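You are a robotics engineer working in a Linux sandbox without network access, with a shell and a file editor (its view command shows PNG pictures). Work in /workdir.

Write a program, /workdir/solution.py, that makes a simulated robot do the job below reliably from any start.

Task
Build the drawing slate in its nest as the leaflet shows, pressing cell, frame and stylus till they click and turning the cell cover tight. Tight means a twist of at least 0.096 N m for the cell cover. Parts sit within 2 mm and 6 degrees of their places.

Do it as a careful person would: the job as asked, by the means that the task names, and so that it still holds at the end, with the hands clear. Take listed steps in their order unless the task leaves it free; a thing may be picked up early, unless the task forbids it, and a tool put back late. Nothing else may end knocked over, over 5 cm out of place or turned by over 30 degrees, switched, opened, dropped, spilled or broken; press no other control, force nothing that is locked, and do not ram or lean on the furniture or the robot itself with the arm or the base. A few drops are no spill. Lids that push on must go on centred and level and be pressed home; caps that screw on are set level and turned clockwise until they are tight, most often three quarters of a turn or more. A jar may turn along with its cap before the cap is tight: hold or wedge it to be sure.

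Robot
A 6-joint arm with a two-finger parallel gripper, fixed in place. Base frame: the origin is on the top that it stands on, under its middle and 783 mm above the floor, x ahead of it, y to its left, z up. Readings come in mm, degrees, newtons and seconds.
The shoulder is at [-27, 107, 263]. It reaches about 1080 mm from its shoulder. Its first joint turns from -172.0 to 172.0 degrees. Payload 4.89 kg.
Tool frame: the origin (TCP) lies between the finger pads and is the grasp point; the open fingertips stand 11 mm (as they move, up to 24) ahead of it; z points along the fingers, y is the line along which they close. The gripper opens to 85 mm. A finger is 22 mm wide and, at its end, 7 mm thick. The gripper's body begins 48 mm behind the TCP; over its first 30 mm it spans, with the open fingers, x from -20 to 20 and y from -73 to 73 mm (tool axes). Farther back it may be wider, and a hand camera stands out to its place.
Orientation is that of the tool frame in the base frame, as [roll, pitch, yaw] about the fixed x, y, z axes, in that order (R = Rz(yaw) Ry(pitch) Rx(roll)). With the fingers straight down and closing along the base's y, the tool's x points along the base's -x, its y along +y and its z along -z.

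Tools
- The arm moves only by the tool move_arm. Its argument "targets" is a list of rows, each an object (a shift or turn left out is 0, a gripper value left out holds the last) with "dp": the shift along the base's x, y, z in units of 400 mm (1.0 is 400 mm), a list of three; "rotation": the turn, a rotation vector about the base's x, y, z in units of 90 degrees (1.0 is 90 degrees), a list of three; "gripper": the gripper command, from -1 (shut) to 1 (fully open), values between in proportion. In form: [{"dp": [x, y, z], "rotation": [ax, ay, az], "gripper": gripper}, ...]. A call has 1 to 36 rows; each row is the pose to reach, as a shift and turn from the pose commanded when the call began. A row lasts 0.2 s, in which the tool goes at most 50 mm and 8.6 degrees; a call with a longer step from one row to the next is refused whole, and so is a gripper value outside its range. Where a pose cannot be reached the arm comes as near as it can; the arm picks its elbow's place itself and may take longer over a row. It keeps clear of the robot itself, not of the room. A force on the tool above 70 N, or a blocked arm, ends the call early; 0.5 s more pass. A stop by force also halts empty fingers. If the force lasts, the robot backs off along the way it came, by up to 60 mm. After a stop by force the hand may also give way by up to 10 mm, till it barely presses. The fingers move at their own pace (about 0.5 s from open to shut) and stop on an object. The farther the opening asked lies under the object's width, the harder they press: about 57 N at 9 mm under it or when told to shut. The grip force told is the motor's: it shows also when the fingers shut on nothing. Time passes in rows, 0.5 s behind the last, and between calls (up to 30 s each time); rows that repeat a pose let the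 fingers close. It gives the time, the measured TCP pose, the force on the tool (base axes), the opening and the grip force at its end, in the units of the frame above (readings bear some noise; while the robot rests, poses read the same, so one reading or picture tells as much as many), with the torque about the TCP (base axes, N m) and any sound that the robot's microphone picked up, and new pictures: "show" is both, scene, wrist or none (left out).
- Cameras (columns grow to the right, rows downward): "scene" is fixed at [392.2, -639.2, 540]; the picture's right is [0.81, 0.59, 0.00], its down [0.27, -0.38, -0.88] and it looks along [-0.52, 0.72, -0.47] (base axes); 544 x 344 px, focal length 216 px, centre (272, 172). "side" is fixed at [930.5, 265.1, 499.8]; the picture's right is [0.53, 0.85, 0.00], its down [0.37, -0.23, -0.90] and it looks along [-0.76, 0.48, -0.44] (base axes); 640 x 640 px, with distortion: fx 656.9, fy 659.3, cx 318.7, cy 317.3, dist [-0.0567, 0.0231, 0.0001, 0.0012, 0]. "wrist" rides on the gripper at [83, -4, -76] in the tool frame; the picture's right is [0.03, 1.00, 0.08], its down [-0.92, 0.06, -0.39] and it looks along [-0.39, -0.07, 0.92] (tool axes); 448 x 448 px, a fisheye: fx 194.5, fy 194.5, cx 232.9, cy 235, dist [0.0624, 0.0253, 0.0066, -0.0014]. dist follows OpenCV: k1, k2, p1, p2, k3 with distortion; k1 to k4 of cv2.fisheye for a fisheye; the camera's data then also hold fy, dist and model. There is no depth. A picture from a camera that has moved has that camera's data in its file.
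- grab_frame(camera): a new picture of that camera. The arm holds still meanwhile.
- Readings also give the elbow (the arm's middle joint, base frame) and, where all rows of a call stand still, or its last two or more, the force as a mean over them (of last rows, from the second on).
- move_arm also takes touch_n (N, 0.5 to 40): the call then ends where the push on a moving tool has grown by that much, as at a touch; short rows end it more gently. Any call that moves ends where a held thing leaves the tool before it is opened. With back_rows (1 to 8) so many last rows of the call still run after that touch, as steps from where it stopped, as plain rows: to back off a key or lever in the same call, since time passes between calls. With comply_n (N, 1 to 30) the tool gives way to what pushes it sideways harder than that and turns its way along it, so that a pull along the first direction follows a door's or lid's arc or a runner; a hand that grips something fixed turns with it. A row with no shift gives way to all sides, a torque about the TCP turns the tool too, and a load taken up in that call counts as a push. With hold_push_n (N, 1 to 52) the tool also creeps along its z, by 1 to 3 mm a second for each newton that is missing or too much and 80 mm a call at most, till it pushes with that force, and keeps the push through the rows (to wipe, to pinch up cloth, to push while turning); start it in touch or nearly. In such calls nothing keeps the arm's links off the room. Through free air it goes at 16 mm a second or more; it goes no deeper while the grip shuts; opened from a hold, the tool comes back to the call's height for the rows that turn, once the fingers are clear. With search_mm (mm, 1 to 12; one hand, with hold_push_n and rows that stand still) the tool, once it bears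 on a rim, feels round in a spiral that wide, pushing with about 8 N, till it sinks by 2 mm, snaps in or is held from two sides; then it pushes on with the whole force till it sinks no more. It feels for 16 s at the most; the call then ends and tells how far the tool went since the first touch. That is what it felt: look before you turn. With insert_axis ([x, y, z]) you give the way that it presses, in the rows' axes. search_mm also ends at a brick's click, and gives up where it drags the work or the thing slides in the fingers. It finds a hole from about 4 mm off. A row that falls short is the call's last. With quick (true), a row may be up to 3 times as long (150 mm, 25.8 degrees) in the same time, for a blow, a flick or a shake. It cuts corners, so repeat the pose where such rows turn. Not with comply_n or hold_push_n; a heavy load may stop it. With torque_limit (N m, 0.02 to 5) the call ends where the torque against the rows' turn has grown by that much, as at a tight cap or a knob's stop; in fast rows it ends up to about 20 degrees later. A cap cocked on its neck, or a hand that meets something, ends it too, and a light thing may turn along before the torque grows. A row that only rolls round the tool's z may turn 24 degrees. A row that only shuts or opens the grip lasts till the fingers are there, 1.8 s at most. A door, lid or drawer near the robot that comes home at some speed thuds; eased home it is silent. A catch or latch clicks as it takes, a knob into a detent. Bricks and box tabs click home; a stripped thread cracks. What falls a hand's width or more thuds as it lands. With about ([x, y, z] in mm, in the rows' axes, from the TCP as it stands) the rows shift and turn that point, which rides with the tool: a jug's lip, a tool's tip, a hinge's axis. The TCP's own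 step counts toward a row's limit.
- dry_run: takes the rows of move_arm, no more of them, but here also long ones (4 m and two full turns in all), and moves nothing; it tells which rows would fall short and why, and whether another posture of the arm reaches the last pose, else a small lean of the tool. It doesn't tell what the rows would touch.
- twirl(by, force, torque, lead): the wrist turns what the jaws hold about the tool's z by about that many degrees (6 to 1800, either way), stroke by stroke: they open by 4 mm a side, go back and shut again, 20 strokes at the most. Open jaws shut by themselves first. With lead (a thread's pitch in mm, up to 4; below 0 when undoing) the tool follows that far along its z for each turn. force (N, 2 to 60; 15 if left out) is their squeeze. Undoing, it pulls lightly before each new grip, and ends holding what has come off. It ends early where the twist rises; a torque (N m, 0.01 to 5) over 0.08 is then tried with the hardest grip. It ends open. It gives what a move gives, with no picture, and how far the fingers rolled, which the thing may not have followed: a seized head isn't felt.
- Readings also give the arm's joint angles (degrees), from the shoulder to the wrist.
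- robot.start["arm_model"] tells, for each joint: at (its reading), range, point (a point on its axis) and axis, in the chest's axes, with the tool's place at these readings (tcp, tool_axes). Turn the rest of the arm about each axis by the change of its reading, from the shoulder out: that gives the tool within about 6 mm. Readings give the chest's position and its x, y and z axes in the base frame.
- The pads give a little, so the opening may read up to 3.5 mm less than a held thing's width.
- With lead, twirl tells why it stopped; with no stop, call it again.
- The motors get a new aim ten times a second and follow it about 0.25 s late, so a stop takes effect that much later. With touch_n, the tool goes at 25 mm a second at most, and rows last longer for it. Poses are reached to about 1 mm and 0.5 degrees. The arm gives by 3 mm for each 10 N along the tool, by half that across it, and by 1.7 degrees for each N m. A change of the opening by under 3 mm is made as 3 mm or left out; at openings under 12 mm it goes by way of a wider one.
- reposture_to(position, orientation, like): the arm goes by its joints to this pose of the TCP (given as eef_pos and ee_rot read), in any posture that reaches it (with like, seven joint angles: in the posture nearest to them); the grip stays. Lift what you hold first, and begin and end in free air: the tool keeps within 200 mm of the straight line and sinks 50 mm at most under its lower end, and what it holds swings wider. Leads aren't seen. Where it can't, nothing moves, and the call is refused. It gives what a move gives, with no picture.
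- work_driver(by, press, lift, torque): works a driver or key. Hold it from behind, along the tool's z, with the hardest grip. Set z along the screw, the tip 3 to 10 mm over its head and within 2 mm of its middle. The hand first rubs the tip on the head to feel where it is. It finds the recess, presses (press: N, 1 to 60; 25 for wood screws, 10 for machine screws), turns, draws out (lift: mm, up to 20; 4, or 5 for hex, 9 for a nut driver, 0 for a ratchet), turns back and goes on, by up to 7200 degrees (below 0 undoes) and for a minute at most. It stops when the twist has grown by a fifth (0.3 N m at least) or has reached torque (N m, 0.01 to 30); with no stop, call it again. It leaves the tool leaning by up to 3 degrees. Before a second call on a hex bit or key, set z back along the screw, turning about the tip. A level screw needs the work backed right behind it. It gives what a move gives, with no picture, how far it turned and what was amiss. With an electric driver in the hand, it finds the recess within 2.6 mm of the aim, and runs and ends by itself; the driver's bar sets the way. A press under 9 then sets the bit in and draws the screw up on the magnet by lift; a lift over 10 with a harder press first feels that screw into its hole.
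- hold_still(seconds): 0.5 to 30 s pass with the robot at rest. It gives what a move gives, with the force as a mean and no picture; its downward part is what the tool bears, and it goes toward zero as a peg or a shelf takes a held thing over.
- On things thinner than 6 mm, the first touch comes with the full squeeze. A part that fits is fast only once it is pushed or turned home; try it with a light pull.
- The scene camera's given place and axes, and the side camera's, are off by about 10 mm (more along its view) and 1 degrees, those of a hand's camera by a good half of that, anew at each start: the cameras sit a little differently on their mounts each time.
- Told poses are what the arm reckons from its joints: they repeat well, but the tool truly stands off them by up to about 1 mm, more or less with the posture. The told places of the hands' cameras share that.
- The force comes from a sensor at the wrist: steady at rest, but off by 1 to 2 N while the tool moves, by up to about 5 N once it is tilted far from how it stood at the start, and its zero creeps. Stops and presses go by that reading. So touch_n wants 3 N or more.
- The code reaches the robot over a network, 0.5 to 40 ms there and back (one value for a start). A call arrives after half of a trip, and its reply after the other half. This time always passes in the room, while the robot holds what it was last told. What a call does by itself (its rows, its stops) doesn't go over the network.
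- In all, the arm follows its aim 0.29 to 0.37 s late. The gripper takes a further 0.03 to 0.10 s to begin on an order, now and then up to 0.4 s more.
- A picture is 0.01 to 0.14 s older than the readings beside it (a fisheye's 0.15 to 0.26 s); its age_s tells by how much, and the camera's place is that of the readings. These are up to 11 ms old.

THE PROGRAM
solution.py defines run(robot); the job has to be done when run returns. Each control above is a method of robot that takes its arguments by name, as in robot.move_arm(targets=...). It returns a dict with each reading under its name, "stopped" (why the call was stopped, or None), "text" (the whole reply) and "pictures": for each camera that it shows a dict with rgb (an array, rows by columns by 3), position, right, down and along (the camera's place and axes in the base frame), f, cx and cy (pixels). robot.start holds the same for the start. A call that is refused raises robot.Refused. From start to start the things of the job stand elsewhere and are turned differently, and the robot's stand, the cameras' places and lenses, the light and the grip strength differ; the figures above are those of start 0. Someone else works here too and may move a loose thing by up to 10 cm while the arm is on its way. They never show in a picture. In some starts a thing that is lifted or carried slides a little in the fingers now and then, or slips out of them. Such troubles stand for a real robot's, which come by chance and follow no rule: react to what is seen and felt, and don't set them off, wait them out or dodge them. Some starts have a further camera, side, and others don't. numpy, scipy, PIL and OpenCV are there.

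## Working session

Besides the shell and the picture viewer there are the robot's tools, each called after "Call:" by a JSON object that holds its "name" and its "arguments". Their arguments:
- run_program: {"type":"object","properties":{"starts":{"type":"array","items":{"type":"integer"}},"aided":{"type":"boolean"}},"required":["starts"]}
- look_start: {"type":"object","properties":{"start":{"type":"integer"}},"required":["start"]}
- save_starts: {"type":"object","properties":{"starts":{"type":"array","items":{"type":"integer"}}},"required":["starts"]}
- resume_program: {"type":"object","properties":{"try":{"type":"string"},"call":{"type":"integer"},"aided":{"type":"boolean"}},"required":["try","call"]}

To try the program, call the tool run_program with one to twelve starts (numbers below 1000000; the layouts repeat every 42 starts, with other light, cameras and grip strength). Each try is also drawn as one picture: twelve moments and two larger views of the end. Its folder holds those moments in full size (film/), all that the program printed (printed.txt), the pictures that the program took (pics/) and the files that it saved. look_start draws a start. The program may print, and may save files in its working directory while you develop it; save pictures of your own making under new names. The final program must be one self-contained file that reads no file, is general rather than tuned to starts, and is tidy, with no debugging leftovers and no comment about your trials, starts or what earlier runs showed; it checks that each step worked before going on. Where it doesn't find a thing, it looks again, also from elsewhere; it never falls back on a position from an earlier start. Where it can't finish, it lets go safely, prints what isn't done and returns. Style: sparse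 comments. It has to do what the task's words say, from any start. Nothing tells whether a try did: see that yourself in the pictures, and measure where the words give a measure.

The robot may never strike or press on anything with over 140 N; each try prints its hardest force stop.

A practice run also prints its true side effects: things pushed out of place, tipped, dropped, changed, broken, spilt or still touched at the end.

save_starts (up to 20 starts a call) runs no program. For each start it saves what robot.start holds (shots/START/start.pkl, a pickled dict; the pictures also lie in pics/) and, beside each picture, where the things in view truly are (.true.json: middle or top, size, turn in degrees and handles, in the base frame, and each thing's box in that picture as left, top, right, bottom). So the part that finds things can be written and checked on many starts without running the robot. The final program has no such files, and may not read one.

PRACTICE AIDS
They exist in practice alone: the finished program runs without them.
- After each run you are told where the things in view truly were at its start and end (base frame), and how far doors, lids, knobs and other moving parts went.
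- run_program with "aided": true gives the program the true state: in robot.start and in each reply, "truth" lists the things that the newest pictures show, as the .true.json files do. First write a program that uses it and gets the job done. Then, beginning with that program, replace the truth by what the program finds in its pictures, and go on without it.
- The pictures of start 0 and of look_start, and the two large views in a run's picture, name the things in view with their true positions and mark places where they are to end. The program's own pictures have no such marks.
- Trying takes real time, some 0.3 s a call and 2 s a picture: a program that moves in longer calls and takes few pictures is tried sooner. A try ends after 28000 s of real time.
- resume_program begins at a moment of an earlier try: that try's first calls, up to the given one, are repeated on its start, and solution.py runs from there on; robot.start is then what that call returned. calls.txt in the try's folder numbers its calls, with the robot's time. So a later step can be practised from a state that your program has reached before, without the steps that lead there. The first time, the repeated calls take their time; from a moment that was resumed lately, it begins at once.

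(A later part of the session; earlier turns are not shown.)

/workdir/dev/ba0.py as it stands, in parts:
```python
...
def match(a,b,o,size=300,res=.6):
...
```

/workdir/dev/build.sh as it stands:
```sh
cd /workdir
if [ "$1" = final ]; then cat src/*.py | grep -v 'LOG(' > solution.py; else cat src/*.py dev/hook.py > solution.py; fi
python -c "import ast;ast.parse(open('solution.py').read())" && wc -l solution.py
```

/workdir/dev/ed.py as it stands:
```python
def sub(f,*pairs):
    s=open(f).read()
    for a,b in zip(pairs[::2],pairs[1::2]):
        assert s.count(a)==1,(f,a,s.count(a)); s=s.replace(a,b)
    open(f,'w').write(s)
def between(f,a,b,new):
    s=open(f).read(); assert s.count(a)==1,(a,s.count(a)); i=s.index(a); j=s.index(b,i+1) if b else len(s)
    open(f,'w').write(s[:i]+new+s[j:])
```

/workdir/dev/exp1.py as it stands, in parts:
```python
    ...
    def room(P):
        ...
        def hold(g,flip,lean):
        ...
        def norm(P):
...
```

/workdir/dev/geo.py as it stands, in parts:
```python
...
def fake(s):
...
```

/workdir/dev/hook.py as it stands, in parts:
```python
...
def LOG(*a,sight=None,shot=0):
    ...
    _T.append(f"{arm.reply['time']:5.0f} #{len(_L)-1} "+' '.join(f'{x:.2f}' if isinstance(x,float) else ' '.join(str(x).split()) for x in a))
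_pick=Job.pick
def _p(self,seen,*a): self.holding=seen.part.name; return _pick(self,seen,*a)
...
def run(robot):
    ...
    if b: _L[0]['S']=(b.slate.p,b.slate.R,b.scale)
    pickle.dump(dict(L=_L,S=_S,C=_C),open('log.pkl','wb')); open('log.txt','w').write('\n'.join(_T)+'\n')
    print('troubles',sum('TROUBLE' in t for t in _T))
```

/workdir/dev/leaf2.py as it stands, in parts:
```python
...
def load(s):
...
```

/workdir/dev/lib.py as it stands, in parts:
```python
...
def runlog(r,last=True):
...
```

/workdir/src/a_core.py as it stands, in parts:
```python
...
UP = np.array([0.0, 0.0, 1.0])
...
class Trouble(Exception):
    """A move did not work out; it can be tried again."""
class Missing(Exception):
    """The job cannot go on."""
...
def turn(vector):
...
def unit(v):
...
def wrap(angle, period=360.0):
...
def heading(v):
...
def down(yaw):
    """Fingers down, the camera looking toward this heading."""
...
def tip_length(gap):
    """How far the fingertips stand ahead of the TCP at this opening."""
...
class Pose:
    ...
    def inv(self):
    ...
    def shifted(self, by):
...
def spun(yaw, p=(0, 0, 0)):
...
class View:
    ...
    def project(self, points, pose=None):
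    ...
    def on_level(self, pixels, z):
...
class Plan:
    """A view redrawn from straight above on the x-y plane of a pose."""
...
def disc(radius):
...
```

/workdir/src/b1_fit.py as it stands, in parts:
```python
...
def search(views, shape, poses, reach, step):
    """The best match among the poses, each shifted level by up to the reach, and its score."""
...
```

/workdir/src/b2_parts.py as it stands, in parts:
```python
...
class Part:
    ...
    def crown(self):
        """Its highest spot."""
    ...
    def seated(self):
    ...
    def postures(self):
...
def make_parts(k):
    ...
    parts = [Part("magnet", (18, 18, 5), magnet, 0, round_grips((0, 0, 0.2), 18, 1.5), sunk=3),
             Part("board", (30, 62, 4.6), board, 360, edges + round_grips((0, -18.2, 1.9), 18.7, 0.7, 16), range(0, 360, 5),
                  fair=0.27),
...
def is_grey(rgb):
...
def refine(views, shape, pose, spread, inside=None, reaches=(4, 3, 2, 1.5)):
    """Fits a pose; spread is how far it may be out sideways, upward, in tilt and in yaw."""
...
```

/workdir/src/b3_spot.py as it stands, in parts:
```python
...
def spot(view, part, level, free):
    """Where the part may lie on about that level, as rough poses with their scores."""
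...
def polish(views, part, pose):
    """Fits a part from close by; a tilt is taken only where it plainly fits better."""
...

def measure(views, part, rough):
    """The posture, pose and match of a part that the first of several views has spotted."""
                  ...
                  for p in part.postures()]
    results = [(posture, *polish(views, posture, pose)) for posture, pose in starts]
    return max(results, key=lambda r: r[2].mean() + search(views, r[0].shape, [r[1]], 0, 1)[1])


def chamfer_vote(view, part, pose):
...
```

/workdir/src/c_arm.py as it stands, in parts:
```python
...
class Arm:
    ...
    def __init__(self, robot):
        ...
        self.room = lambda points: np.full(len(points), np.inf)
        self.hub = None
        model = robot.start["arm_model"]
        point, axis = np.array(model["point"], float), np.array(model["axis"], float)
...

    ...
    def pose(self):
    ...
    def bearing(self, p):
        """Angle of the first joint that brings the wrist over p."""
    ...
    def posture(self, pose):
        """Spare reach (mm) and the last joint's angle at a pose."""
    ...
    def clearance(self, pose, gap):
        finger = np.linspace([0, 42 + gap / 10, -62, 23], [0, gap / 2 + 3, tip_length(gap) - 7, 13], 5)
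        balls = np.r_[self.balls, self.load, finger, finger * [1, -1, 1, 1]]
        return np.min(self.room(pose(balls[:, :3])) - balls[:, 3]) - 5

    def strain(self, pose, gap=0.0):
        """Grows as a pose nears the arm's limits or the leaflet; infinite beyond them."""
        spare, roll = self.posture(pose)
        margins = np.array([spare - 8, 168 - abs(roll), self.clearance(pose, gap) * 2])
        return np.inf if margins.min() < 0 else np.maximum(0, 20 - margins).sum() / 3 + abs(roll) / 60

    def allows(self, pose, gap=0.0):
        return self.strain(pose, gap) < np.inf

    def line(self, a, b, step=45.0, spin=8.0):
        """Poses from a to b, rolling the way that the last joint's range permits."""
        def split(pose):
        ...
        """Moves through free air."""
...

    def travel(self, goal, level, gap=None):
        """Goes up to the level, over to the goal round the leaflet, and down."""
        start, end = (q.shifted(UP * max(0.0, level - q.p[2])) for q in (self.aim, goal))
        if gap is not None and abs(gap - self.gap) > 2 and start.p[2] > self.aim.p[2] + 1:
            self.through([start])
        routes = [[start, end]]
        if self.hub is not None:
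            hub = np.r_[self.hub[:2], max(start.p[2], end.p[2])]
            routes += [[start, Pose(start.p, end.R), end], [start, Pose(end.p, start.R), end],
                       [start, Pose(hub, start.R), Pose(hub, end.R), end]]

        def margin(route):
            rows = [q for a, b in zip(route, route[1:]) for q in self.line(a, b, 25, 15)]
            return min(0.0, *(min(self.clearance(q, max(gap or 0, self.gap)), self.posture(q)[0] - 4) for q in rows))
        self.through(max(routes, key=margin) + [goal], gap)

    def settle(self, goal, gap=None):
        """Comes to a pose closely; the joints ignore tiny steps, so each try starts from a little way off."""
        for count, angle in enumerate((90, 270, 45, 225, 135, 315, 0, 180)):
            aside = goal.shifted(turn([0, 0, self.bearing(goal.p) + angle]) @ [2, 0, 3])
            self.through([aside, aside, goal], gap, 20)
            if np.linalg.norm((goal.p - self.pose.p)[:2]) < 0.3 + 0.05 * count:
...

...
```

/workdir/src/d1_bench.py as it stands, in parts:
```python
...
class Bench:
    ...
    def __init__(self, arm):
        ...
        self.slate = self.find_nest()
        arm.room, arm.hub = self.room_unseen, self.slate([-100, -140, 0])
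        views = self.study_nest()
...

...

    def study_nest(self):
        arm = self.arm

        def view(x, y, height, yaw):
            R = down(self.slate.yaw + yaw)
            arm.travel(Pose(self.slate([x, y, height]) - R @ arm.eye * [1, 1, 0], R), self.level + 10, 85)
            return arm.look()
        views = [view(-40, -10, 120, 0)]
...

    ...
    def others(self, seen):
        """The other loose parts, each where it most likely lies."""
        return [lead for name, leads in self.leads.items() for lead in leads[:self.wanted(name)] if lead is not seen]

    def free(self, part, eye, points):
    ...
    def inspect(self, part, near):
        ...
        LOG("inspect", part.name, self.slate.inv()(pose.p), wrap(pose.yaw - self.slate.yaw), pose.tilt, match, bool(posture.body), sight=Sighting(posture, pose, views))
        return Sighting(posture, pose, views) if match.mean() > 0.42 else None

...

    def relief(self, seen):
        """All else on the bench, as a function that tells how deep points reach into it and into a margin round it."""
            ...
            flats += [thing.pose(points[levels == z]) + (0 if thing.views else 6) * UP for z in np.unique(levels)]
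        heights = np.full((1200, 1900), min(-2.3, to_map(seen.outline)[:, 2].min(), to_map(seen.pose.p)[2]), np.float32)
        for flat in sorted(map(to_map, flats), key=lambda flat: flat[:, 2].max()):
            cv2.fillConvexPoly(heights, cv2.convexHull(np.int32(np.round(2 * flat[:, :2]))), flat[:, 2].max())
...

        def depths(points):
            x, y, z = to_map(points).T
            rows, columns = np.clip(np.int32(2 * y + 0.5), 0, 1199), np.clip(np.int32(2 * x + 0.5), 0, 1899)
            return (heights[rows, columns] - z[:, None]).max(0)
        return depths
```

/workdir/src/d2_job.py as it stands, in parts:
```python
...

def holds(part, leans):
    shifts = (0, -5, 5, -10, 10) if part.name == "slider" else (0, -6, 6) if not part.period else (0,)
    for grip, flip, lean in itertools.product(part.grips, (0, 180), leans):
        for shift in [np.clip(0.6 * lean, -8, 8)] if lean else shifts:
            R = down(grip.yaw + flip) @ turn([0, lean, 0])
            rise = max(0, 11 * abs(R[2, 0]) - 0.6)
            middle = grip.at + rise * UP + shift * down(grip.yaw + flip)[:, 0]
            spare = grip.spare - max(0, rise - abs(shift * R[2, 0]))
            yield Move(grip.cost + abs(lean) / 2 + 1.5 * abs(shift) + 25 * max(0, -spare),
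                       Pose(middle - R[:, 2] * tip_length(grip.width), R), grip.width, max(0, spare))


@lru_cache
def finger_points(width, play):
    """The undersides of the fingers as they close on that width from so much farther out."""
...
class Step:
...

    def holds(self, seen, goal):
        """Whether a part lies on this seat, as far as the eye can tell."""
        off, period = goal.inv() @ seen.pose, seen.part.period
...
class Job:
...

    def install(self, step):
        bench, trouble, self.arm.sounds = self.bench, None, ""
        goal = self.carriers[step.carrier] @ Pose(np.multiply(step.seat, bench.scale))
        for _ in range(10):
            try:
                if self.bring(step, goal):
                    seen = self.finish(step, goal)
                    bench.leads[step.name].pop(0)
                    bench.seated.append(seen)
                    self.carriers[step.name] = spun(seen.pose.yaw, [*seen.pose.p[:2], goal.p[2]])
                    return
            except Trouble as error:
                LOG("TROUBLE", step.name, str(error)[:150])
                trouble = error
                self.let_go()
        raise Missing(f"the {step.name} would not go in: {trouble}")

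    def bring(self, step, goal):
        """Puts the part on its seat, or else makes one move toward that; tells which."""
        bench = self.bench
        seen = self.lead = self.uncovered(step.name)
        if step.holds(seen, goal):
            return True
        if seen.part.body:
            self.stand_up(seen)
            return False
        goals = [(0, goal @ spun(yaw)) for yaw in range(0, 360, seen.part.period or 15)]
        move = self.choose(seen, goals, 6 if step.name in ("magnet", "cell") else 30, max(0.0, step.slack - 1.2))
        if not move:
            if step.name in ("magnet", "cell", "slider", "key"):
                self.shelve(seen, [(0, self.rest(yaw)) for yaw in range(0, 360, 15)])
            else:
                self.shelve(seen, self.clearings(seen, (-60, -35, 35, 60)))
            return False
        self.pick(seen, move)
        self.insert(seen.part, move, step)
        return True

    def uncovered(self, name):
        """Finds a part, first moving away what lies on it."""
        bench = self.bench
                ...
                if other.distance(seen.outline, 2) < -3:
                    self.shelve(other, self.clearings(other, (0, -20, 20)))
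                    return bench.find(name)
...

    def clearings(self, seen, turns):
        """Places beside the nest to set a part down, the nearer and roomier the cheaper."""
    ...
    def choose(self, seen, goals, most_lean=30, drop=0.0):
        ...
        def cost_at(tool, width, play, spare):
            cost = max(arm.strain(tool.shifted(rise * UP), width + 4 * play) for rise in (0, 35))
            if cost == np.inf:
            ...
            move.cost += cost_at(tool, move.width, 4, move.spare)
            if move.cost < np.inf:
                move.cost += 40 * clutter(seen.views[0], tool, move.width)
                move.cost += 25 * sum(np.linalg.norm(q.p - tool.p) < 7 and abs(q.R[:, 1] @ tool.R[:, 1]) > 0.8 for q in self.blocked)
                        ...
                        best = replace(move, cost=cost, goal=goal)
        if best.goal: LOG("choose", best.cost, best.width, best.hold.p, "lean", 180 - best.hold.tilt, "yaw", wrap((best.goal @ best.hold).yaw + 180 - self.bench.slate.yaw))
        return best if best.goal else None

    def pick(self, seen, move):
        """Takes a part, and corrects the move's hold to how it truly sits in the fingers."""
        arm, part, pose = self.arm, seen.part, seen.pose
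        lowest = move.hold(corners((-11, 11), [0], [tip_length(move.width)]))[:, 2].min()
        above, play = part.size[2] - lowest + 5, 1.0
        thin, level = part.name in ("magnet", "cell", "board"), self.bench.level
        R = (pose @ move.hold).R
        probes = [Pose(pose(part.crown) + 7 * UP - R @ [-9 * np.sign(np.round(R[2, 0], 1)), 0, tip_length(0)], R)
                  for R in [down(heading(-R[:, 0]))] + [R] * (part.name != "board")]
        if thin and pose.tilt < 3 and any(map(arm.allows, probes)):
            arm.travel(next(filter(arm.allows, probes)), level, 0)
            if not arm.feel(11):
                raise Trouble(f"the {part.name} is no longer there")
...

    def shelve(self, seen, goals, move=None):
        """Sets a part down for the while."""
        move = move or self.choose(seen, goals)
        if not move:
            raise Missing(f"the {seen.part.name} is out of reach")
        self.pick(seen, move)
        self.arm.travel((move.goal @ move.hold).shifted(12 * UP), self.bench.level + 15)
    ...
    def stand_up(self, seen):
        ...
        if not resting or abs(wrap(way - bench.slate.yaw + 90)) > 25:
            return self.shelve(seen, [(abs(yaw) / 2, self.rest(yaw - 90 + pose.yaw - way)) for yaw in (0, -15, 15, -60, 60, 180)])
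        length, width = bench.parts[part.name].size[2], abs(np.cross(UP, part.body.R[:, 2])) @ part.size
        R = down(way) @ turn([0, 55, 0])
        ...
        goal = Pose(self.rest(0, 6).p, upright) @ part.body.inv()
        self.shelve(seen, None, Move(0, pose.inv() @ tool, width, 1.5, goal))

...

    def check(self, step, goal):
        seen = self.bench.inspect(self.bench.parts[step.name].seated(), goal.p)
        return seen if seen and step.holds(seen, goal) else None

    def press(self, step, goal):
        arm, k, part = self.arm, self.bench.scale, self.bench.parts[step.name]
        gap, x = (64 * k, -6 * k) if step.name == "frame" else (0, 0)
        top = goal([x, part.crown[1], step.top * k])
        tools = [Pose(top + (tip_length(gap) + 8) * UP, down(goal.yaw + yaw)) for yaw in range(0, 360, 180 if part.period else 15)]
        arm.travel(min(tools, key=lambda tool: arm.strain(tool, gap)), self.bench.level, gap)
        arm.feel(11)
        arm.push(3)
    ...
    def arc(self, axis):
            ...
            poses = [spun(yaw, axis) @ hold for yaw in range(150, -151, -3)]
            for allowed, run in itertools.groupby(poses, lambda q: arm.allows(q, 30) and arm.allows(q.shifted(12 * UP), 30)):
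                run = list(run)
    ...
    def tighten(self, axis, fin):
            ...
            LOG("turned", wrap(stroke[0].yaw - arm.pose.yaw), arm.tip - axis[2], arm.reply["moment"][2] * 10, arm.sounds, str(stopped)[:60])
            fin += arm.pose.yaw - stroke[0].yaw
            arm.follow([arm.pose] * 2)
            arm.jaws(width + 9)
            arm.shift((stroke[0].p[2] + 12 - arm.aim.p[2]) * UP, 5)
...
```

```bash
cd /workdir
cat > dev/e.py <<'EOF'
from ed import *
f='src/c_arm.py'
sub(f,"        self.hub = None\n","        self.exits = lambda point: []\n",
'''        finger = np.linspace([0, 42 + gap / 10, -62, 23], [0, gap / 2 + 3, tip_length(gap) - 7, 13], 5)
''','''        finger = np.linspace([0, 42 + gap / 10, -62, 23], [0, gap / 2 + 3, tip_length(gap) - 7, 13], 5)
        finger[-1, 3] = 4
''')
between(f,'    def travel(','    def settle(','''    def travel(self, goal, level, gap=None):
        """Goes up to the level, over to the goal round the leaflet, and down."""
        start, end = (q.shifted(UP * max(0.0, level - q.p[2])) for q in (self.aim, goal))
        narrow, wide = sorted((self.gap, self.gap if gap is None else gap))
        if wide > narrow + 2 and start.p[2] > self.aim.p[2] + 1:
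            self.through([start])

        def margin(route, gap=narrow):
            rows = [q for a, b in zip(route, route[1:]) for q in self.line(a, b, 15, 10)]
            return min(0.0, *(min(self.clearance(q, gap), self.posture(q)[0] - 4) for q in rows))
        if margin([start, end, goal], wide) == 0:
            return self.through([start, end, goal], gap)
        ways = [(start.p, end.p), (start.p, start.p), (end.p, end.p)]
        ways += itertools.product([start.p] + self.exits(start.p), [end.p] + self.exits(end.p))
        route = max(([start, Pose(a, start.R), Pose(b, end.R), end] for a, b in ways), key=margin)
        if margin(route + [goal]) < margin([start, start]) - 6:
            raise Trouble("there is no way for the arm")
        self.through(route, gap if gap == narrow else None)
        self.through([end, end, goal], gap)

''')
f='src/d1_bench.py'
sub(f,"arm.room, arm.hub = self.room_unseen, self.slate([-100, -140, 0])","arm.room, arm.exits = self.room_unseen, self.exits",
'''    def study_nest(self):''','''    def exits(self, point):
        """Places to back away to from the leaflet."""
        x, y, z = self.slate.inv()(point)
        return list(self.slate([(min(x, -50), y, z), (-100, -140, z), (x - 40, min(y, -190), z)]))

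    def study_nest(self):''')
between(f,'        heights = np.full((1200, 1900)','        for flat in sorted(map(to_map','''        ground = min(-2.3, to_map(seen.outline)[:, 2].min(), to_map(seen.pose.p)[2])
        heights = np.full((1200, 1900), ground, np.float32)

        def cells(points):
            x, y, _ = np.int32(2 * to_map(points).T + 0.5)
            return np.clip(y, 0, 1199), np.clip(x, 0, 1899)
        if seen.views:
            heights[cells(self.trays(seen))] = -2.3
''')
between(f,'        def depths(points):','        return depths','''        def depths(points):
            slope = -2 * self.arm.room(points)[:, None] - (6, 2)
            return np.maximum(slope, heights[cells(points)] - to_map(points)[:, 2:]).max(0)
''')
sub(f,'''    def relief(self, seen):''','''    def trays(self, seen):
        """Points of the pale parts trays that lie round a part."""
        view, level = seen.views[0], self.slate.p[2] - 2.3
        plan = Plan(view, Pose([*seen.pose.p[:2], level]), seen.part.size[0] + 70, 0.35)
        pale = np.uint8(is_grey(plan.rgb) & (plan.rgb.min(-1) > 115) & plan.clear)
        own = cv2.convexHull(np.int32(plan.cells(view.on_level(view.project(seen.outline), level))))
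        cv2.polylines(cv2.fillConvexPoly(pale, own, 0), [own], True, 0, 8)
        return plan.points[cv2.morphologyEx(pale, cv2.MORPH_OPEN, disc(3)) > 0]

    def relief(self, seen):''',
"        return Sighting(posture, pose, views) if match.mean() > 0.42 else None",
"        return Sighting(posture, pose, views) if match.mean() > (0.5 if part.name == \"cover\" else 0.42) else None")
f='src/d2_job.py'
between(f,'def holds(part, leans):','@lru_cache','''def holds(part, leans):
    asides = (0, -5, 5, -10, 10) if part.name == "slider" else (0, -6, 6) if not part.period else (0,)
    for grip, flip, lean, aside in itertools.product(part.grips, (0, 180), leans, asides):
        shift = np.clip(0.6 * lean, -8, 8) + aside
        if abs(shift) <= max(8, asides[-1]):
            R = down(grip.yaw + flip) @ turn([0, lean, 0])
            rise = max(0, 11 * abs(R[2, 0]) - 0.6)
            middle = grip.at + rise * UP + shift * down(grip.yaw + flip)[:, 0]
            spare = grip.spare - max(0, rise - shift * R[2, 0])
            yield Move(grip.cost + abs(lean) / 2 + 1.5 * abs(shift) + 25 * max(0, -spare),
                       Pose(middle - R[:, 2] * tip_length(grip.width), R), grip.width, max(0, spare))


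''')
EOF
python dev/e.py; cat > dev/t.py <<'EOF'
from geo import *
for lean in (-12,12):
    R = down(0) @ turn([0, lean, 0]); print(lean,R[2,0],R[:,2],down(0)[:,0])
EOF
python dev/t.py
```

```text
-12 -0.20791169081775931 [ 0.21  0.   -0.98] [-1.  0.  0.]
12 0.20791169081775931 [-0.21  0.   -0.98] [-1.  0.  0.]
```

```bash
cd /workdir && cat > dev/e.py <<'EOF'
from ed import *
f='src/d2_job.py'
between(f,'    def install(self, step):','    def uncovered(','''    def install(self, step):
        bench, trouble = self.bench, "it could not be held the right way"
        self.arm.sounds, self.regrips, self.threaded = "", 0, False
        goal = self.carriers[step.carrier] @ Pose(np.multiply(step.seat, bench.scale))
        for _ in range(14):
            try:
                fast = self.threaded or step.clicks and "snap" in self.arm.sounds
                if fast or self.bring(step, goal):
                    seen = self.finish(step, goal)
                    bench.leads[step.name].pop(0)
                    bench.seated.append(seen)
                    self.carriers[step.name] = spun(seen.pose.yaw, [*seen.pose.p[:2], goal.p[2]])
                    return
            except Trouble as error:
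                LOG("TROUBLE", step.name, str(error)[:150])
                trouble = error
                self.let_go()
        raise Missing(f"the {step.name} would not go in: {trouble}")

    def bring(self, step, goal):
        """Puts the part on its seat, or else makes one move toward that; tells which."""
        seen = self.lead = self.uncovered(step.name)
        if step.holds(seen, goal):
            return True
        if seen.part.body:
            self.stand_up(seen)
            return False

        def seating(seen):
            goals = [(0, goal @ spun(yaw)) for yaw in range(0, 360, seen.part.period or 15)]
            return self.choose(seen, goals, 6 if step.name in ("magnet", "cell") else 30, max(0.0, step.slack - 1.2))
        move = seating(seen)
        if move.cost > 30:
            stops = [(extra + 10 + 25 * self.regrips + seating(Sighting(seen.part, pose)).cost, pose) for extra, pose in self.stops(seen)]
            detour = self.choose(seen, stops)
            if detour.cost <= move.cost:
                self.regrips += 1
                self.shelve(seen, detour)
                return False
        self.pick(seen, move)
        self.insert(seen.part, move, step)
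        return True

''')
sub(f,"self.shelve(other, self.clearings(other, (0, -20, 20)))","self.shelve(other, self.choose(other, self.clearings(other, (0, -20, 20))))",
'''    def clearings(self, seen, turns):''','''    def stops(self, seen):
        """Where a part may be set down on its way, to be taken anew, each with its cost."""
        if seen.part.size[0] < 22:
            return [(0, self.rest(yaw)) for yaw in range(0, 360, 30)]
        turns = [(10, seen.pose @ spun(yaw)) for yaw in (-25, -15, 15, 25) if seen.part.period]
        return turns + [(cost + 30, pose) for cost, pose in self.clearings(seen, (-60, -35, 35, 60))[:12]]

    def clearings(self, seen, turns):''',
'''            if move.cost < np.inf:
''','''            if move.cost < np.inf and seen.views:
''',
'''        if best.goal: LOG("choose", best.cost, best.width, best.hold.p, "lean", 180 - best.hold.tilt, "yaw", wrap((best.goal @ best.hold).yaw + 180 - self.bench.slate.yaw))
        return best if best.goal else None
''','''        return best
''',
'''        arm, part, pose = self.arm, seen.part, seen.pose
        lowest''','''        arm, part, pose = self.arm, seen.part, seen.pose
        if not move.goal:
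            raise Missing(f"the {part.name} is out of reach")
        LOG("choose", move.cost, move.width, move.hold.p, "lean", 180 - move.hold.tilt, "yaw", wrap((move.goal @ move.hold).yaw + 180 - self.bench.slate.yaw))
        lowest''',
'''        R = (pose @ move.hold).R
        probes = [Pose(pose(part.crown) + 7 * UP - R @ [-9 * np.sign(np.round(R[2, 0], 1)), 0, tip_length(0)], R)
                  for R in [down(heading(-R[:, 0]))] + [R] * (part.name != "board")]
        if thin and pose.tilt < 3 and any(map(arm.allows, probes)):
            arm.travel(next(filter(arm.allows, probes)), level, 0)
''','''        probe = Pose(pose(part.crown) + (7 + tip_length(0)) * UP, down((pose @ move.hold).yaw + 180))
        if thin and pose.tilt < 3 and arm.allows(probe):
            arm.travel(probe, level, 0)
''',
'''    def shelve(self, seen, goals, move=None):
        """Sets a part down for the while."""
        move = move or self.choose(seen, goals)
        if not move:
            raise Missing(f"the {seen.part.name} is out of reach")
''','''    def shelve(self, seen, move):
        """Sets a part down for the while."""
''',
'''            return self.shelve(seen, [(abs(yaw) / 2, self.rest(yaw - 90 + pose.yaw - way)) for yaw in (0, -15, 15, -60, 60, 180)])
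''','''            goals = [(abs(yaw) / 2, self.rest(yaw - 90 + pose.yaw - way)) for yaw in (0, -15, 15, -60, 60, -120, 120, 180)]
            return self.shelve(seen, self.choose(seen, goals))
''',
"self.shelve(seen, None, Move(","self.shelve(seen, Move(",
'''        gap, x = (64 * k, -6 * k) if step.name == "frame" else (0, 0)
        top = goal([x, part.crown[1], step.top * k])
        tools = [Pose(top + (tip_length(gap) + 8) * UP, down(goal.yaw + yaw)) for yaw in range(0, 360, 180 if part.period else 15)]
        arm.travel(min(tools, key=lambda tool: arm.strain(tool, gap)), self.bench.level, gap)
''','''        gap, places, yaws = (64 * k, (-6, -12, -18, -24), (0, 180)) if step.name == "frame" else (0, (0,), range(0, 360, 5))
        top = goal([0, part.crown[1], step.top * k])
        tools = [Pose(top + goal.R @ [x * k, 0, tip_length(gap) + 8], down(goal.yaw + yaw)) for x in places for yaw in yaws]
        arm.travel(min(tools, key=lambda q: (round(arm.strain(q, gap, (-8, 16))), -min(0, arm.clearance(q, gap)))), self.bench.level, gap)
''',
"cost = max(arm.strain(tool.shifted(rise * UP), width + 4 * play) for rise in (0, 35))","cost = arm.strain(tool, width + 4 * play, (0, 35))",
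"lambda q: arm.allows(q, 30) and arm.allows(q.shifted(12 * UP), 30))","lambda q: arm.allows(q, 30, (0, 12)))",
'''            fin += arm.pose.yaw - stroke[0].yaw
''','''            fin += arm.pose.yaw - stroke[0].yaw
            self.threaded = True
''')
sub('src/c_arm.py','''    def strain(self, pose, gap=0.0):
        """Grows as a pose nears the arm's limits or the leaflet; infinite beyond them."""
        spare, roll = self.posture(pose)
        margins = np.array([spare - 8, 168 - abs(roll), self.clearance(pose, gap) * 2])
''','''    def strain(self, pose, gap=0.0, rises=(0,)):
        """Grows as a pose, or one so far above it, nears the arm's limits or the leaflet; infinite beyond them."""
        spare, roll = self.posture(pose)
        margins = np.array([spare - 8, 168 - abs(roll), 2 * min(self.clearance(pose.shifted(rise * UP), gap) for rise in rises)])
''','''    def allows(self, pose, gap=0.0):
        return self.strain(pose, gap) < np.inf
''','''    def allows(self, pose, gap=0.0, rises=(0,)):
        return self.strain(pose, gap, rises) < np.inf
''')
sub('src/b2_parts.py',"18.7, 0.7, 16)","18.7, 0.7, 70)")
sub('src/d1_bench.py','''        return [lead for name, leads in self.leads.items() for lead in leads[:self.wanted(name)] if lead is not seen]
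''','''        return [lead for name, leads in self.leads.items() for lead in leads[name == seen.part.name:self.wanted(name)]]
''')
sub('dev/hook.py',"_pick=Job.pick",'''_B=[]
def _pk(s): return dict(name=s.part.name,body=None if not s.part.body else s.part.body.R,p=s.pose.p,R=s.pose.R,views=s.views and [v.i for v in s.views])
_unc=Job.uncovered
def _u(self,name):
    seen=_unc(self,name); b=self.bench
    _B.append(dict(t=self.arm.reply['time'],seen=_pk(seen),leads={n:[_pk(s) for s in l] for n,l in b.leads.items()},seated=[_pk(s) for s in b.seated],posts=list(b.posts),leaf=(b.to_leaflet.p,b.to_leaflet.R)))
    return seen
Job.uncovered=_u
_pick=Job.pick''',"dict(L=_L,S=_S,C=_C)","dict(L=_L,S=_S,C=_C,B=_B)")
EOF
python dev/e.py; cat >> dev/geo.py <<'EOF'
def replay(run,t):
    """offline Job as it was at the find nearest to time t"""
    V,S,k=runlog(run); d=pickle.load(open(f'/workdir/runs/{run}/log.pkl','rb')); B=min(d['B'],key=lambda b:abs(b['t']-t)); s=int(run.split('start')[1])%42
    class Rb: start=pickle.load(open(f'/workdir/shots/{s}/start.pkl','rb'))
    job=Job(Rb); b=job.bench=Bench.__new__(Bench); b.arm=job.arm; b.slate=S; b.scale=k; b.parts=make_parts(k); b.posts=B['posts']; b.to_leaflet=Pose(*B['leaf'])
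    job.arm.room=lambda p: box_distance(b.to_leaflet(p) - [230, 2, 160], [230, 5, 165]); job.arm.exits=b.exits
    def un(x):
        part=b.parts[x['name']]
        if x['body'] is not None: part=[p for p in part.postures()[1:] if np.allclose(p.body.R,x['body'])][0]
        return Sighting(part,Pose(x['p'],x['R']),x['views'] and [V[i] for i in x['views']])
    b.leads={n:[un(x) for x in l] for n,l in B['leads'].items()}; b.seated=[un(x) for x in B['seated']]
    return job,un(B['seen']),V
EOF
cat > dev/t.py <<'EOF'
from geo import *
import time
V,S,k=runlog('029_start17'); part=make_parts(k)['magnet']
def leaning(views, part, pose):
    middle = pose(UP * part.size[2] / 2)
    ray = unit(views[0].pose.p - middle)
    poses = [Pose(middle + rise * ray, turn(turn([0, 0, way])[0] * tilt) @ pose.R) @ Pose(-UP * part.size[2] / 2)
             for tilt in (15, 30, 45) for way in range(0, 360, 30) for rise in range(-6, 7, 2)]
    return refine(views, part.shape, search(views, part.shape, poses, 2, 1)[0], (1.5, 1.5, 8, 4))
for i in (22,25,37,43,52,56,67,73):
    views=V[i:i+2]; hits=spot(views[0],part,S.p[2],lambda *a:True); r=min(hits,key=lambda h:np.linalg.norm(h[1].p-S([158,-170,0])))[1]
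    p,pose,m=measure(views,part,r); t=time.time(); q,m2=leaning(views,part,pose)
    print(i,m,S.inv()(q(UP*2.5)),round(q.tilt),m2,round(time.time()-t,1))
EOF
python dev/t.py
```

```text
22 [0.89 0.79] [ 157.1  -167.65    8.92] 1 [0.89 0.8 ] 0.3
25 [0.39 0.34] [ 159.29 -171.29    5.46] 41 [0.9  0.82] 0.3
37 [0.4  0.34] [ 159.13 -171.38    5.77] 41 [0.93 0.83] 0.3
43 [0.39 0.37] [ 159.24 -171.35    5.95] 41 [0.89 0.78] 0.3
52 [0.4  0.33] [ 159.24 -171.43    5.58] 41 [0.92 0.86] 0.3
56 [0.37 0.4 ] [ 159.21 -171.46    5.69] 41 [0.92 0.76] 0.3
67 [0.39 0.36] [ 159.27 -171.48    5.86] 42 [0.92 0.79] 0.2
73 [0.37 0.33] [ 159.43 -171.28    5.7 ] 41 [0.89 0.75] 0.2
```

```bash
cd /workdir && cat > dev/e.py <<'EOF'
from ed import *
f='src/b3_spot.py'
sub(f,'''def measure(views, part, rough):''','''def propped(views, part, pose, found):
    """Tries whether a part that matches poorly leans on something."""
    middle = pose(UP * part.size[2] / 2)
    ray = unit(views[0].pose.p - middle)
    poses = [Pose(middle + rise * ray, turn(tilt * turn([0, 0, way])[0]) @ pose.R) @ Pose(-UP * part.size[2] / 2)
             for tilt in (10, 20, 32, 45) for way in range(0, 360, 30) for rise in range(-6, 7, 2)]
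    leaning, better = refine(views, part.shape, search(views, part.shape, poses, 2, 1)[0], (1.5, 1.5, 8, 8))
    return (leaning, better) if better.mean() > max(0.55, found.mean() + 0.12) else (pose, found)


def measure(views, part, rough):''',
'''    results = [(posture, *polish(views, posture, pose)) for posture, pose in starts]
''','''    results = [(posture, *polish(views, posture, pose)) for posture, pose in starts]
    if part.size[0] < 80 and all(found.mean() < 0.68 for _, _, found in results):
        results = [(result[0], *propped(views, *result)) for result in results]
''')
f='src/d2_job.py'
sub(f,'''                fast = self.threaded or step.clicks and "snap" in self.arm.sounds
                if fast or self.bring(step, goal):''','''                if self.bring(step, goal):''',
"        if step.holds(seen, goal):\n            return True","        if self.on_seat(step, seen, goal):\n            return True",
"seen if seen and step.holds(seen, goal) else None","seen if seen and self.on_seat(step, seen, goal) else None",
'''    def check(self, step, goal):''','''    def on_seat(self, step, seen, goal):
        """Whether a part lies on its seat, as far as the eye can tell; what has caught there is not to be pulled off."""
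        off, period = goal.inv() @ seen.pose, seen.part.period
        LOG("CHECK", step.name, off.p, off.yaw, off.tilt) if np.linalg.norm(off.p) < 20 else 0
        if self.threaded or step.clicks and "snap" in self.arm.sounds:
            return np.linalg.norm(off.p[:2]) < 5
        askew = seen.part.body or off.tilt > 11 or period and abs(wrap(off.yaw, period)) > 5.5
        return not askew and np.linalg.norm(off.p[:2]) < 2.6 and -3.5 < off.p[2] < (step.depth + 1.5 if step.top else 2.3)

    def check(self, step, goal):''')
between(f,'''
    def holds(self, seen, goal):''','''

STEPS =''','')
EOF
python dev/e.py; sed -n 45,65p src/d2_job.py; sh dev/build.sh
```

```text
# ---------------------------------------------------------------- the job

@dataclass
class Step:
    name: str
    carrier: str   # the part that its seat is on
    seat: tuple
    depth: float   # the height from which it enters the seat
    slack: float   # how far above the seat it may be let go
    top: float = 0  # the height at which the fingers feel it, if they do
    clicks: bool = False


STEPS = [Step("magnet", "back", (-40, 0, FLOOR), 3, 4, 5),
         Step("magnet", "back", (4, 0, FLOOR), 3, 4, 5),
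         Step("board", "back", (53, 0, 7.1), 5.6, 4.0, 4.6),
         Step("cell", "board", (0, 15.5, 1.6), 3, 5.6, 3.2, True),
         Step("slider", "back", (16, -37.8, FLOOR), 8, 3.5),
         Step("key", "board", (0, -18.2, 1.6), 4, 2.0),
         Step("screen", "back", (-18, 0, 8.9), 5, 1.8, 4),
         Step("frame", "back", (0, 0, 9.5), 11, 3.6, 6.7, True),
1527 solution.py
```

Call:
{"name": "run_program", "arguments": {"starts": [16,2,24,32], "aided": true}}

```text
start 16: the program ran to its end; ended at 5 s after 3 calls; force stops 0; side effects: none; picture: runs/030_start16/film.png
truly, at the start (base frame, mm): round magnet middle [145.0, 920.0, 13.0], turned 73.0 degrees; round magnet middle [140.0, 813.0, 13.0], turned -79.0 degrees; slate circuit board middle [70.0, 593.0, 14.0], turned -117.0 degrees; erase key middle [76.0, 684.0, 4.0], turned 89.0 degrees; lock slider middle [114.0, 666.0, 6.0], turned -116.0 degrees; screen panel middle [68.0, 477.0, 14.0], turned -84.0 degrees; coin cell middle [137.0, 705.0, 12.0], turned -85.0 degrees; slate frame middle [-98.0, 457.0, 12.0], turned 124.0 degrees; cell cover middle [197.0, 835.0, 4.0], turned 166.0 degrees; stylus middle [0.0, 636.0, 8.0], turned 65.0 degrees; slate parts board middle [31.0, 523.0, 7.0], turned 86.0 degrees; slate back middle [-3.0, 783.0, 13.0], turned 88.0 degrees; small parts board middle [141.0, 835.0, 4.0], turned 88.0 degrees
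truly, at the end (base frame, mm): round magnet middle [145.0, 920.0, 13.0], turned 73.0 degrees; round magnet middle [140.0, 813.0, 13.0], turned -79.0 degrees; slate circuit board middle [70.0, 593.0, 14.0], turned -117.0 degrees; erase key middle [76.0, 684.0, 4.0], turned 89.0 degrees; lock slider middle [114.0, 666.0, 6.0], turned -116.0 degrees; screen panel middle [68.0, 477.0, 14.0], turned -84.0 degrees; coin cell middle [137.0, 705.0, 12.0], turned -85.0 degrees; slate frame middle [-98.0, 457.0, 12.0], turned 124.0 degrees; cell cover middle [197.0, 835.0, 4.0], turned 166.0 degrees; stylus middle [0.0, 636.0, 8.0], turned 65.0 degrees; slate parts board middle [31.0, 523.0, 7.0], turned 86.0 degrees; small parts board middle [141.0, 835.0, 4.0], turned 88.0 degrees; slate back middle [-3.0, 783.0, 13.0], turned 88.0 degrees
Stopped: there is no way for the arm. Not done: magnet, magnet, board, cell, slider, key, screen, frame, cover, stylus.
troubles 0

start 2: the program ran to its end; ended at 9 s after 5 calls; force stops 0; side effects: none; picture: runs/030_start2/film.png
truly, at the start (base frame, mm): round magnet middle [469.0, -509.0, 15.0], turned 115.0 degrees; round magnet middle [624.0, -648.0, 15.0], turned -49.0 degrees; slate circuit board middle [432.0, -404.0, 15.0], turned 132.0 degrees; erase key middle [613.0, -310.0, 5.0], turned 75.0 degrees; lock slider middle [640.0, -601.0, 2.0], turned 142.0 degrees; screen panel middle [353.0, -319.0, 15.0], turned 128.0 degrees; coin cell middle [549.0, -578.0, 14.0], turned 155.0 degrees; slate frame middle [476.0, -217.0, 17.0], turned -92.0 degrees; cell cover middle [603.0, -701.0, 5.0], turned -35.0 degrees; stylus middle [256.0, -386.0, 2.0], turned 150.0 degrees; slate parts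 board middle [409.0, -332.0, 8.0], turned -46.0 degrees
truly, at the end (base frame, mm): round magnet middle [469.0, -509.0, 15.0], turned 115.0 degrees; round magnet middle [624.0, -648.0, 15.0], turned -49.0 degrees; slate circuit board middle [432.0, -404.0, 15.0], turned 132.0 degrees; erase key middle [613.0, -310.0, 5.0], turned 75.0 degrees; lock slider middle [640.0, -601.0, 2.0], turned 142.0 degrees; screen panel middle [353.0, -319.0, 15.0], turned 128.0 degrees; coin cell middle [549.0, -578.0, 14.0], turned 155.0 degrees; slate frame middle [476.0, -217.0, 17.0], turned -92.0 degrees; cell cover middle [603.0, -701.0, 5.0], turned -35.0 degrees; stylus middle [256.0, -386.0, 2.0], turned 150.0 degrees; slate parts board middle [409.0, -332.0, 8.0], turned -46.0 degrees; slate back middle [616.0, -449.0, 13.0], turned -40.0 degrees; small parts board middle [566.0, -594.0, 5.0], turned -40.0 degrees
Stopped: there is no way for the arm. Not done: magnet, magnet, board, cell, slider, key, screen, frame, cover, stylus.
troubles 0

start 24: the program ran to its end; ended at 9 s after 5 calls; force stops 0; side effects: none; picture: runs/030_start24/film.png
truly, at the start (base frame, mm): round magnet middle [573.0, -651.0, 7.0], turned -40.0 degrees; round magnet middle [662.0, -711.0, 7.0], turned 127.0 degrees; slate circuit board middle [405.0, -458.0, 8.0], turned -61.0 degrees; erase key middle [576.0, -410.0, -1.0], turned -127.0 degrees; lock slider middle [607.0, -382.0, -4.0], turned 146.0 degrees; screen panel middle [322.0, -375.0, 8.0], turned -19.0 degrees; coin cell middle [481.0, -594.0, 6.0], turned 137.0 degrees; slate frame middle [477.0, -339.0, 7.0], turned -115.0 degrees; cell cover middle [521.0, -633.0, 5.0], turned -114.0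 degrees; stylus middle [498.0, -482.0, -4.0], turned -137.0 degrees; slate parts board middle [375.0, -381.0, 1.0], turned -42.0 degrees
truly, at the end (base frame, mm): round magnet middle [573.0, -651.0, 7.0], turned -40.0 degrees; round magnet middle [662.0, -711.0, 7.0], turned 127.0 degrees; slate circuit board middle [405.0, -458.0, 8.0], turned -61.0 degrees; erase key middle [576.0, -410.0, -1.0], turned -127.0 degrees; lock slider middle [607.0, -382.0, -4.0], turned 146.0 degrees; screen panel middle [322.0, -375.0, 8.0], turned -19.0 degrees; coin cell middle [481.0, -594.0, 6.0], turned 137.0 degrees; slate frame middle [477.0, -339.0, 7.0], turned -115.0 degrees; cell cover middle [521.0, -633.0, 5.0], turned -114.0 degrees; stylus middle [498.0, -482.0, -4.0], turned -137.0 degrees; slate parts board middle [375.0, -381.0, 1.0], turned -42.0 degrees; slate back middle [635.0, -505.0, 6.0], turned -38.0 degrees; battery middle [662.0, -179.0, 2.0], turned 146.0 degrees; front shell middle [631.0, -146.0, 2.0], turned -36.0 degrees; toy handle number two middle [669.0, -170.0, -2.0], turned 146.0 degrees; battery lead middle [665.0, -139.0, 9.0]
Stopped: there is no way for the arm. Not done: magnet, magnet, board, cell, slider, key, screen, frame, cover, stylus.
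troubles 0

start 32: the program ran to its end; ended at 8 s after 5 calls; force stops 0; side effects: none; picture: runs/030_start32/film.png
truly, at the start (base frame, mm): round magnet middle [159.0, 689.0, 12.0], turned 96.0 degrees; round magnet middle [172.0, 785.0, 12.0], turned -103.0 degrees; slate circuit board middle [108.0, 575.0, 12.0], turned -97.0 degrees; erase key middle [34.0, 882.0, 3.0], turned 180.0 degrees; lock slider middle [207.0, 640.0, 5.0], turned -5.0 degrees; screen panel middle [106.0, 465.0, 12.0], turned -123.0 degrees; coin cell middle [171.0, 877.0, 11.0], turned -111.0 degrees; slate frame middle [-71.0, 491.0, 10.0], turned -81.0 degrees; cell cover middle [226.0, 913.0, 3.0], turned 21.0 degrees; stylus middle [8.0, 657.0, 1.0], turned 158.0 degrees; slate parts board middle [73.0, 505.0, 5.0], turned 89.0 degrees
truly, at the end (base frame, mm): round magnet middle [159.0, 689.0, 12.0], turned 96.0 degrees; round magnet middle [172.0, 785.0, 12.0], turned -103.0 degrees; slate circuit board middle [108.0, 575.0, 12.0], turned -97.0 degrees; erase key middle [34.0, 882.0, 3.0], turned 180.0 degrees; lock slider middle [207.0, 640.0, 5.0], turned -5.0 degrees; screen panel middle [106.0, 465.0, 12.0], turned -123.0 degrees; coin cell middle [171.0, 877.0, 11.0], turned -111.0 degrees; slate frame middle [-71.0, 491.0, 10.0], turned -81.0 degrees; cell cover middle [226.0, 913.0, 3.0], turned 21.0 degrees; stylus middle [8.0, 657.0, 1.0], turned 158.0 degrees; slate parts board middle [73.0, 505.0, 5.0], turned 89.0 degrees; slate back middle [24.0, 779.0, 11.0], turned 86.0 degrees; small parts board middle [168.0, 807.0, 3.0], turned 88.0 degrees; battery middle [-260.0, 618.0, 7.0], turned -90.0 degrees; front shell middle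 [-269.0, 573.0, 7.0], turned 88.0 degrees; toy handle number two middle [-272.0, 618.0, 3.0], turned -90.0 degrees
Stopped: there is no way for the arm. Not done: magnet, magnet, board, cell, slider, key, screen, frame, cover, stylus.
troubles 0
```

```bash
cd /workdir && cat > dev/t.py <<'EOF'
from geo import *
for s in (16,2,17):
    arm,S,k=fake(s); true=arm.room; b=Bench.__new__(Bench); b.slate=S
    last=Pose(arm.shoulder*[1,1,0]+turn([0,0,arm.bearing(arm.pose.p)])@[560,arm.offset,330],down(arm.bearing(arm.pose.p))@turn([0,-15,0]))
    print(s,S.inv()(last.p))
    for x,y,h,yaw in [(-40,-10,120,0),(0,30,60,-90),(-60,0,60,0),(0,-30,60,90),(-18+83,26,46,0),(-18+83,26,26,0),(-28,78,42,-70),(-45,0,42,0),(-28,-78,42,70)]:
        R=down(S.yaw+yaw); q=Pose(S([x,y,h])-R@arm.eye*[1,1,0],R); out=[]
        for arm.room in (b.room_unseen,true):
            out+=[round(arm.clearance(q,85)),round(min(arm.clearance(p,85) for p in arm.line(last,q,15,10)))]
        print((x,y,h,yaw),out,round(arm.posture(q)[0])); last=q
EOF
python dev/t.py
```

```text
16 [-218.36 -208.42  324.02]
(-40, -10, 120, 0) [-7, -7, 14, 14] 99
(0, 30, 60, -90) [14, -4, 28, 18] 142
(-60, 0, 60, 0) [13, 13, 22, 22] 125
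(0, -30, 60, 90) [19, 15, 45, 24] 137
(65, 26, 46, 0) [-90, -95, -46, -47] -3
(65, 26, 26, 0) [-97, -97, -46, -48] -3
(-28, 78, 42, -70) [19, -88, 39, -48] 140
(-45, 0, 42, 0) [-2, -2, 7, 7] 111
(-28, -78, 42, 70) [24, 2, 33, 11] 147
2 [-295.02 -409.74  324.15]
(-40, -10, 120, 0) [-15, -15, 16, 16] 162
(0, 30, 60, -90) [21, -8, 45, 25] 217
(-60, 0, 60, 0) [5, 5, 24, 24] 189
(0, -30, 60, 90) [11, 7, 54, 25] 204
(65, 26, 46, 0) [-96, -96, -45, -48] 62
(65, 26, 26, 0) [-98, -98, -45, -48] 63
(-28, 78, 42, -70) [24, -84, 49, -48] 218
(-45, 0, 42, 0) [-10, -10, 9, 9] 174
(-28, -78, 42, 70) [14, -6, 33, 12] 208
17 [-217.23 -122.8   329.68]
(-40, -10, 120, 0) [-8, -8, 13, 13] 101
(0, 30, 60, -90) [14, -5, 32, 20] 141
(-60, 0, 60, 0) [12, 12, 28, 28] 127
(0, -30, 60, 90) [19, 14, 55, 29] 144
(65, 26, 46, 0) [-91, -95, -45, -45] 0
(65, 26, 26, 0) [-96, -96, -45, -48] 0
(-28, 78, 42, -70) [19, -88, 48, -48] 144
(-45, 0, 42, 0) [-3, -3, 13, 13] 112
(-28, -78, 42, 70) [24, 1, 39, 17] 149
```

```bash
cd /workdir && cat > dev/e.py <<'EOF'
from ed import *
sub('src/d1_bench.py','''            arm.travel(Pose(self.slate([x, y, height]) - R @ arm.eye * [1, 1, 0], R), self.level + 10, 85)
''','''            pose = Pose(self.slate([x, y, height]) - R @ arm.eye * [1, 1, 0], R)
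            arm.travel(pose.shifted(min(0, arm.clearance(pose, 85)) * self.slate.R[:, 0]), self.level + 10, 85)
''')
sub('src/d2_job.py','''        gap, places, yaws = (64 * k, (-6, -12, -18, -24), (0, 180)) if step.name == "frame" else (0, (0,), range(0, 360, 5))
        top = goal([0, part.crown[1], step.top * k])
        tools = [Pose(top + goal.R @ [x * k, 0, tip_length(gap) + 8], down(goal.yaw + yaw)) for x in places for yaw in yaws]
        arm.travel(min(tools, key=lambda q: (round(arm.strain(q, gap, (-8, 16))), -min(0, arm.clearance(q, gap)))), self.bench.level, gap)
''','''        gap, x = (64 * k, -6 * k) if step.name == "frame" else (0, 0)
        top = goal([x, part.crown[1], step.top * k])
        tools = [Pose(top + (tip_length(gap) + 8) * UP, down(goal.yaw + yaw)) for yaw in range(0, 360, 180 if gap else 5)]
        arm.travel(min(tools, key=lambda q: (arm.strain(q, gap, (-8, 16)), -arm.clearance(q, gap))), self.bench.level, gap)
''')
EOF
python dev/e.py; sh dev/build.sh
```

```text
1528 solution.py
```

Call:
{"name": "run_program", "arguments": {"starts": [2,32], "aided": true}}

```text
start 2: the program ran to its end; ended at 938 s after 526 calls; force stops 0; side effects: none; picture: runs/031_start2/film.png
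truly, at the start (base frame, mm): round magnet middle [469.0, -509.0, 15.0], turned 115.0 degrees; round magnet middle [624.0, -648.0, 15.0], turned -49.0 degrees; slate circuit board middle [432.0, -404.0, 15.0], turned 132.0 degrees; erase key middle [613.0, -310.0, 5.0], turned 75.0 degrees; lock slider middle [640.0, -601.0, 2.0], turned 142.0 degrees; screen panel middle [353.0, -319.0, 15.0], turned 128.0 degrees; coin cell middle [549.0, -578.0, 14.0], turned 155.0 degrees; slate frame middle [476.0, -217.0, 17.0], turned -92.0 degrees; cell cover middle [603.0, -701.0, 5.0], turned -35.0 degrees; stylus middle [256.0, -386.0, 2.0], turned 150.0 degrees; slate parts board middle [409.0, -332.0, 8.0], turned -46.0 degrees
truly, at the end (base frame, mm): round magnet middle [585.0, -424.0, 12.0], turned 151.0 degrees; round magnet middle [619.0, -452.0, 12.0], turned -147.0 degrees; slate circuit board middle [658.0, -485.0, 16.0], turned -40.0 degrees; erase key middle [646.0, -500.0, 22.0], turned 125.0 degrees; lock slider middle [604.0, -490.0, 18.0], turned 140.0 degrees; screen panel middle [602.0, -438.0, 18.0], turned 140.0 degrees; coin cell middle [668.0, -473.0, 17.0], turned 156.0 degrees; slate frame middle [616.0, -450.0, 23.0], turned -40.0 degrees; cell cover middle [668.0, -473.0, 28.0], turned -39.0 degrees; stylus middle [626.0, -410.0, 28.0], turned -40.0 degrees; slate back middle [616.0, -450.0, 13.0], turned -40.0 degrees; small parts board middle [566.0, -594.0, 5.0], turned -40.0 degrees; slate parts board middle [409.0, -332.0, 8.0], turned -46.0 degrees; slate leaflet middle [872.0, -655.0, 134.0], turned -40.0 degrees; battery middle [926.0, -314.0, 8.0], turned 135.0 degrees; front shell middle [901.0, -276.0, 8.0], turned -47.0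 degrees
troubles 0

start 32: the program ran to its end; ended at 509 s after 280 calls; force stops 0; side effects: none; picture: runs/031_start32/film.png
truly, at the start (base frame, mm): round magnet middle [159.0, 689.0, 12.0], turned 96.0 degrees; round magnet middle [172.0, 785.0, 12.0], turned -103.0 degrees; slate circuit board middle [108.0, 575.0, 12.0], turned -97.0 degrees; erase key middle [34.0, 882.0, 3.0], turned 180.0 degrees; lock slider middle [207.0, 640.0, 5.0], turned -5.0 degrees; screen panel middle [106.0, 465.0, 12.0], turned -123.0 degrees; coin cell middle [171.0, 877.0, 11.0], turned -111.0 degrees; slate frame middle [-71.0, 491.0, 10.0], turned -81.0 degrees; cell cover middle [226.0, 913.0, 3.0], turned 21.0 degrees; stylus middle [8.0, 657.0, 1.0], turned 158.0 degrees; slate parts board middle [73.0, 505.0, 5.0], turned 89.0 degrees
truly, at the end (base frame, mm): round magnet middle [23.0, 783.0, 9.0], turned 177.0 degrees; round magnet middle [21.0, 741.0, 9.0], turned -17.0 degrees; slate circuit board middle [26.0, 828.0, 13.0], turned 86.0 degrees; erase key middle [34.0, 882.0, 3.0], turned 180.0 degrees; lock slider middle [59.0, 792.0, 15.0], turned 86.0 degrees; screen panel middle [106.0, 465.0, 12.0], turned -123.0 degrees; coin cell middle [11.0, 829.0, 14.0], turned -107.0 degrees; slate frame middle [-71.0, 491.0, 10.0], turned -81.0 degrees; cell cover middle [226.0, 913.0, 3.0], turned 21.0 degrees; stylus middle [8.0, 657.0, 1.0], turned 158.0 degrees; slate back middle [23.0, 779.0, 11.0], turned 86.0 degrees; small parts board middle [168.0, 807.0, 3.0], turned 88.0 degrees; battery middle [-260.0, 618.0, 7.0], turned -90.0 degrees; toy handle number two middle [-272.0, 618.0, 3.0], turned -90.0 degrees; slate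 parts board middle [73.0, 505.0, 5.0], turned 89.0 degrees; front shell middle [-269.0, 573.0, 7.0], turned 88.0 degrees
Stopped: the key is out of reach. Not done: key, screen, frame, cover, stylus.
troubles 1
```

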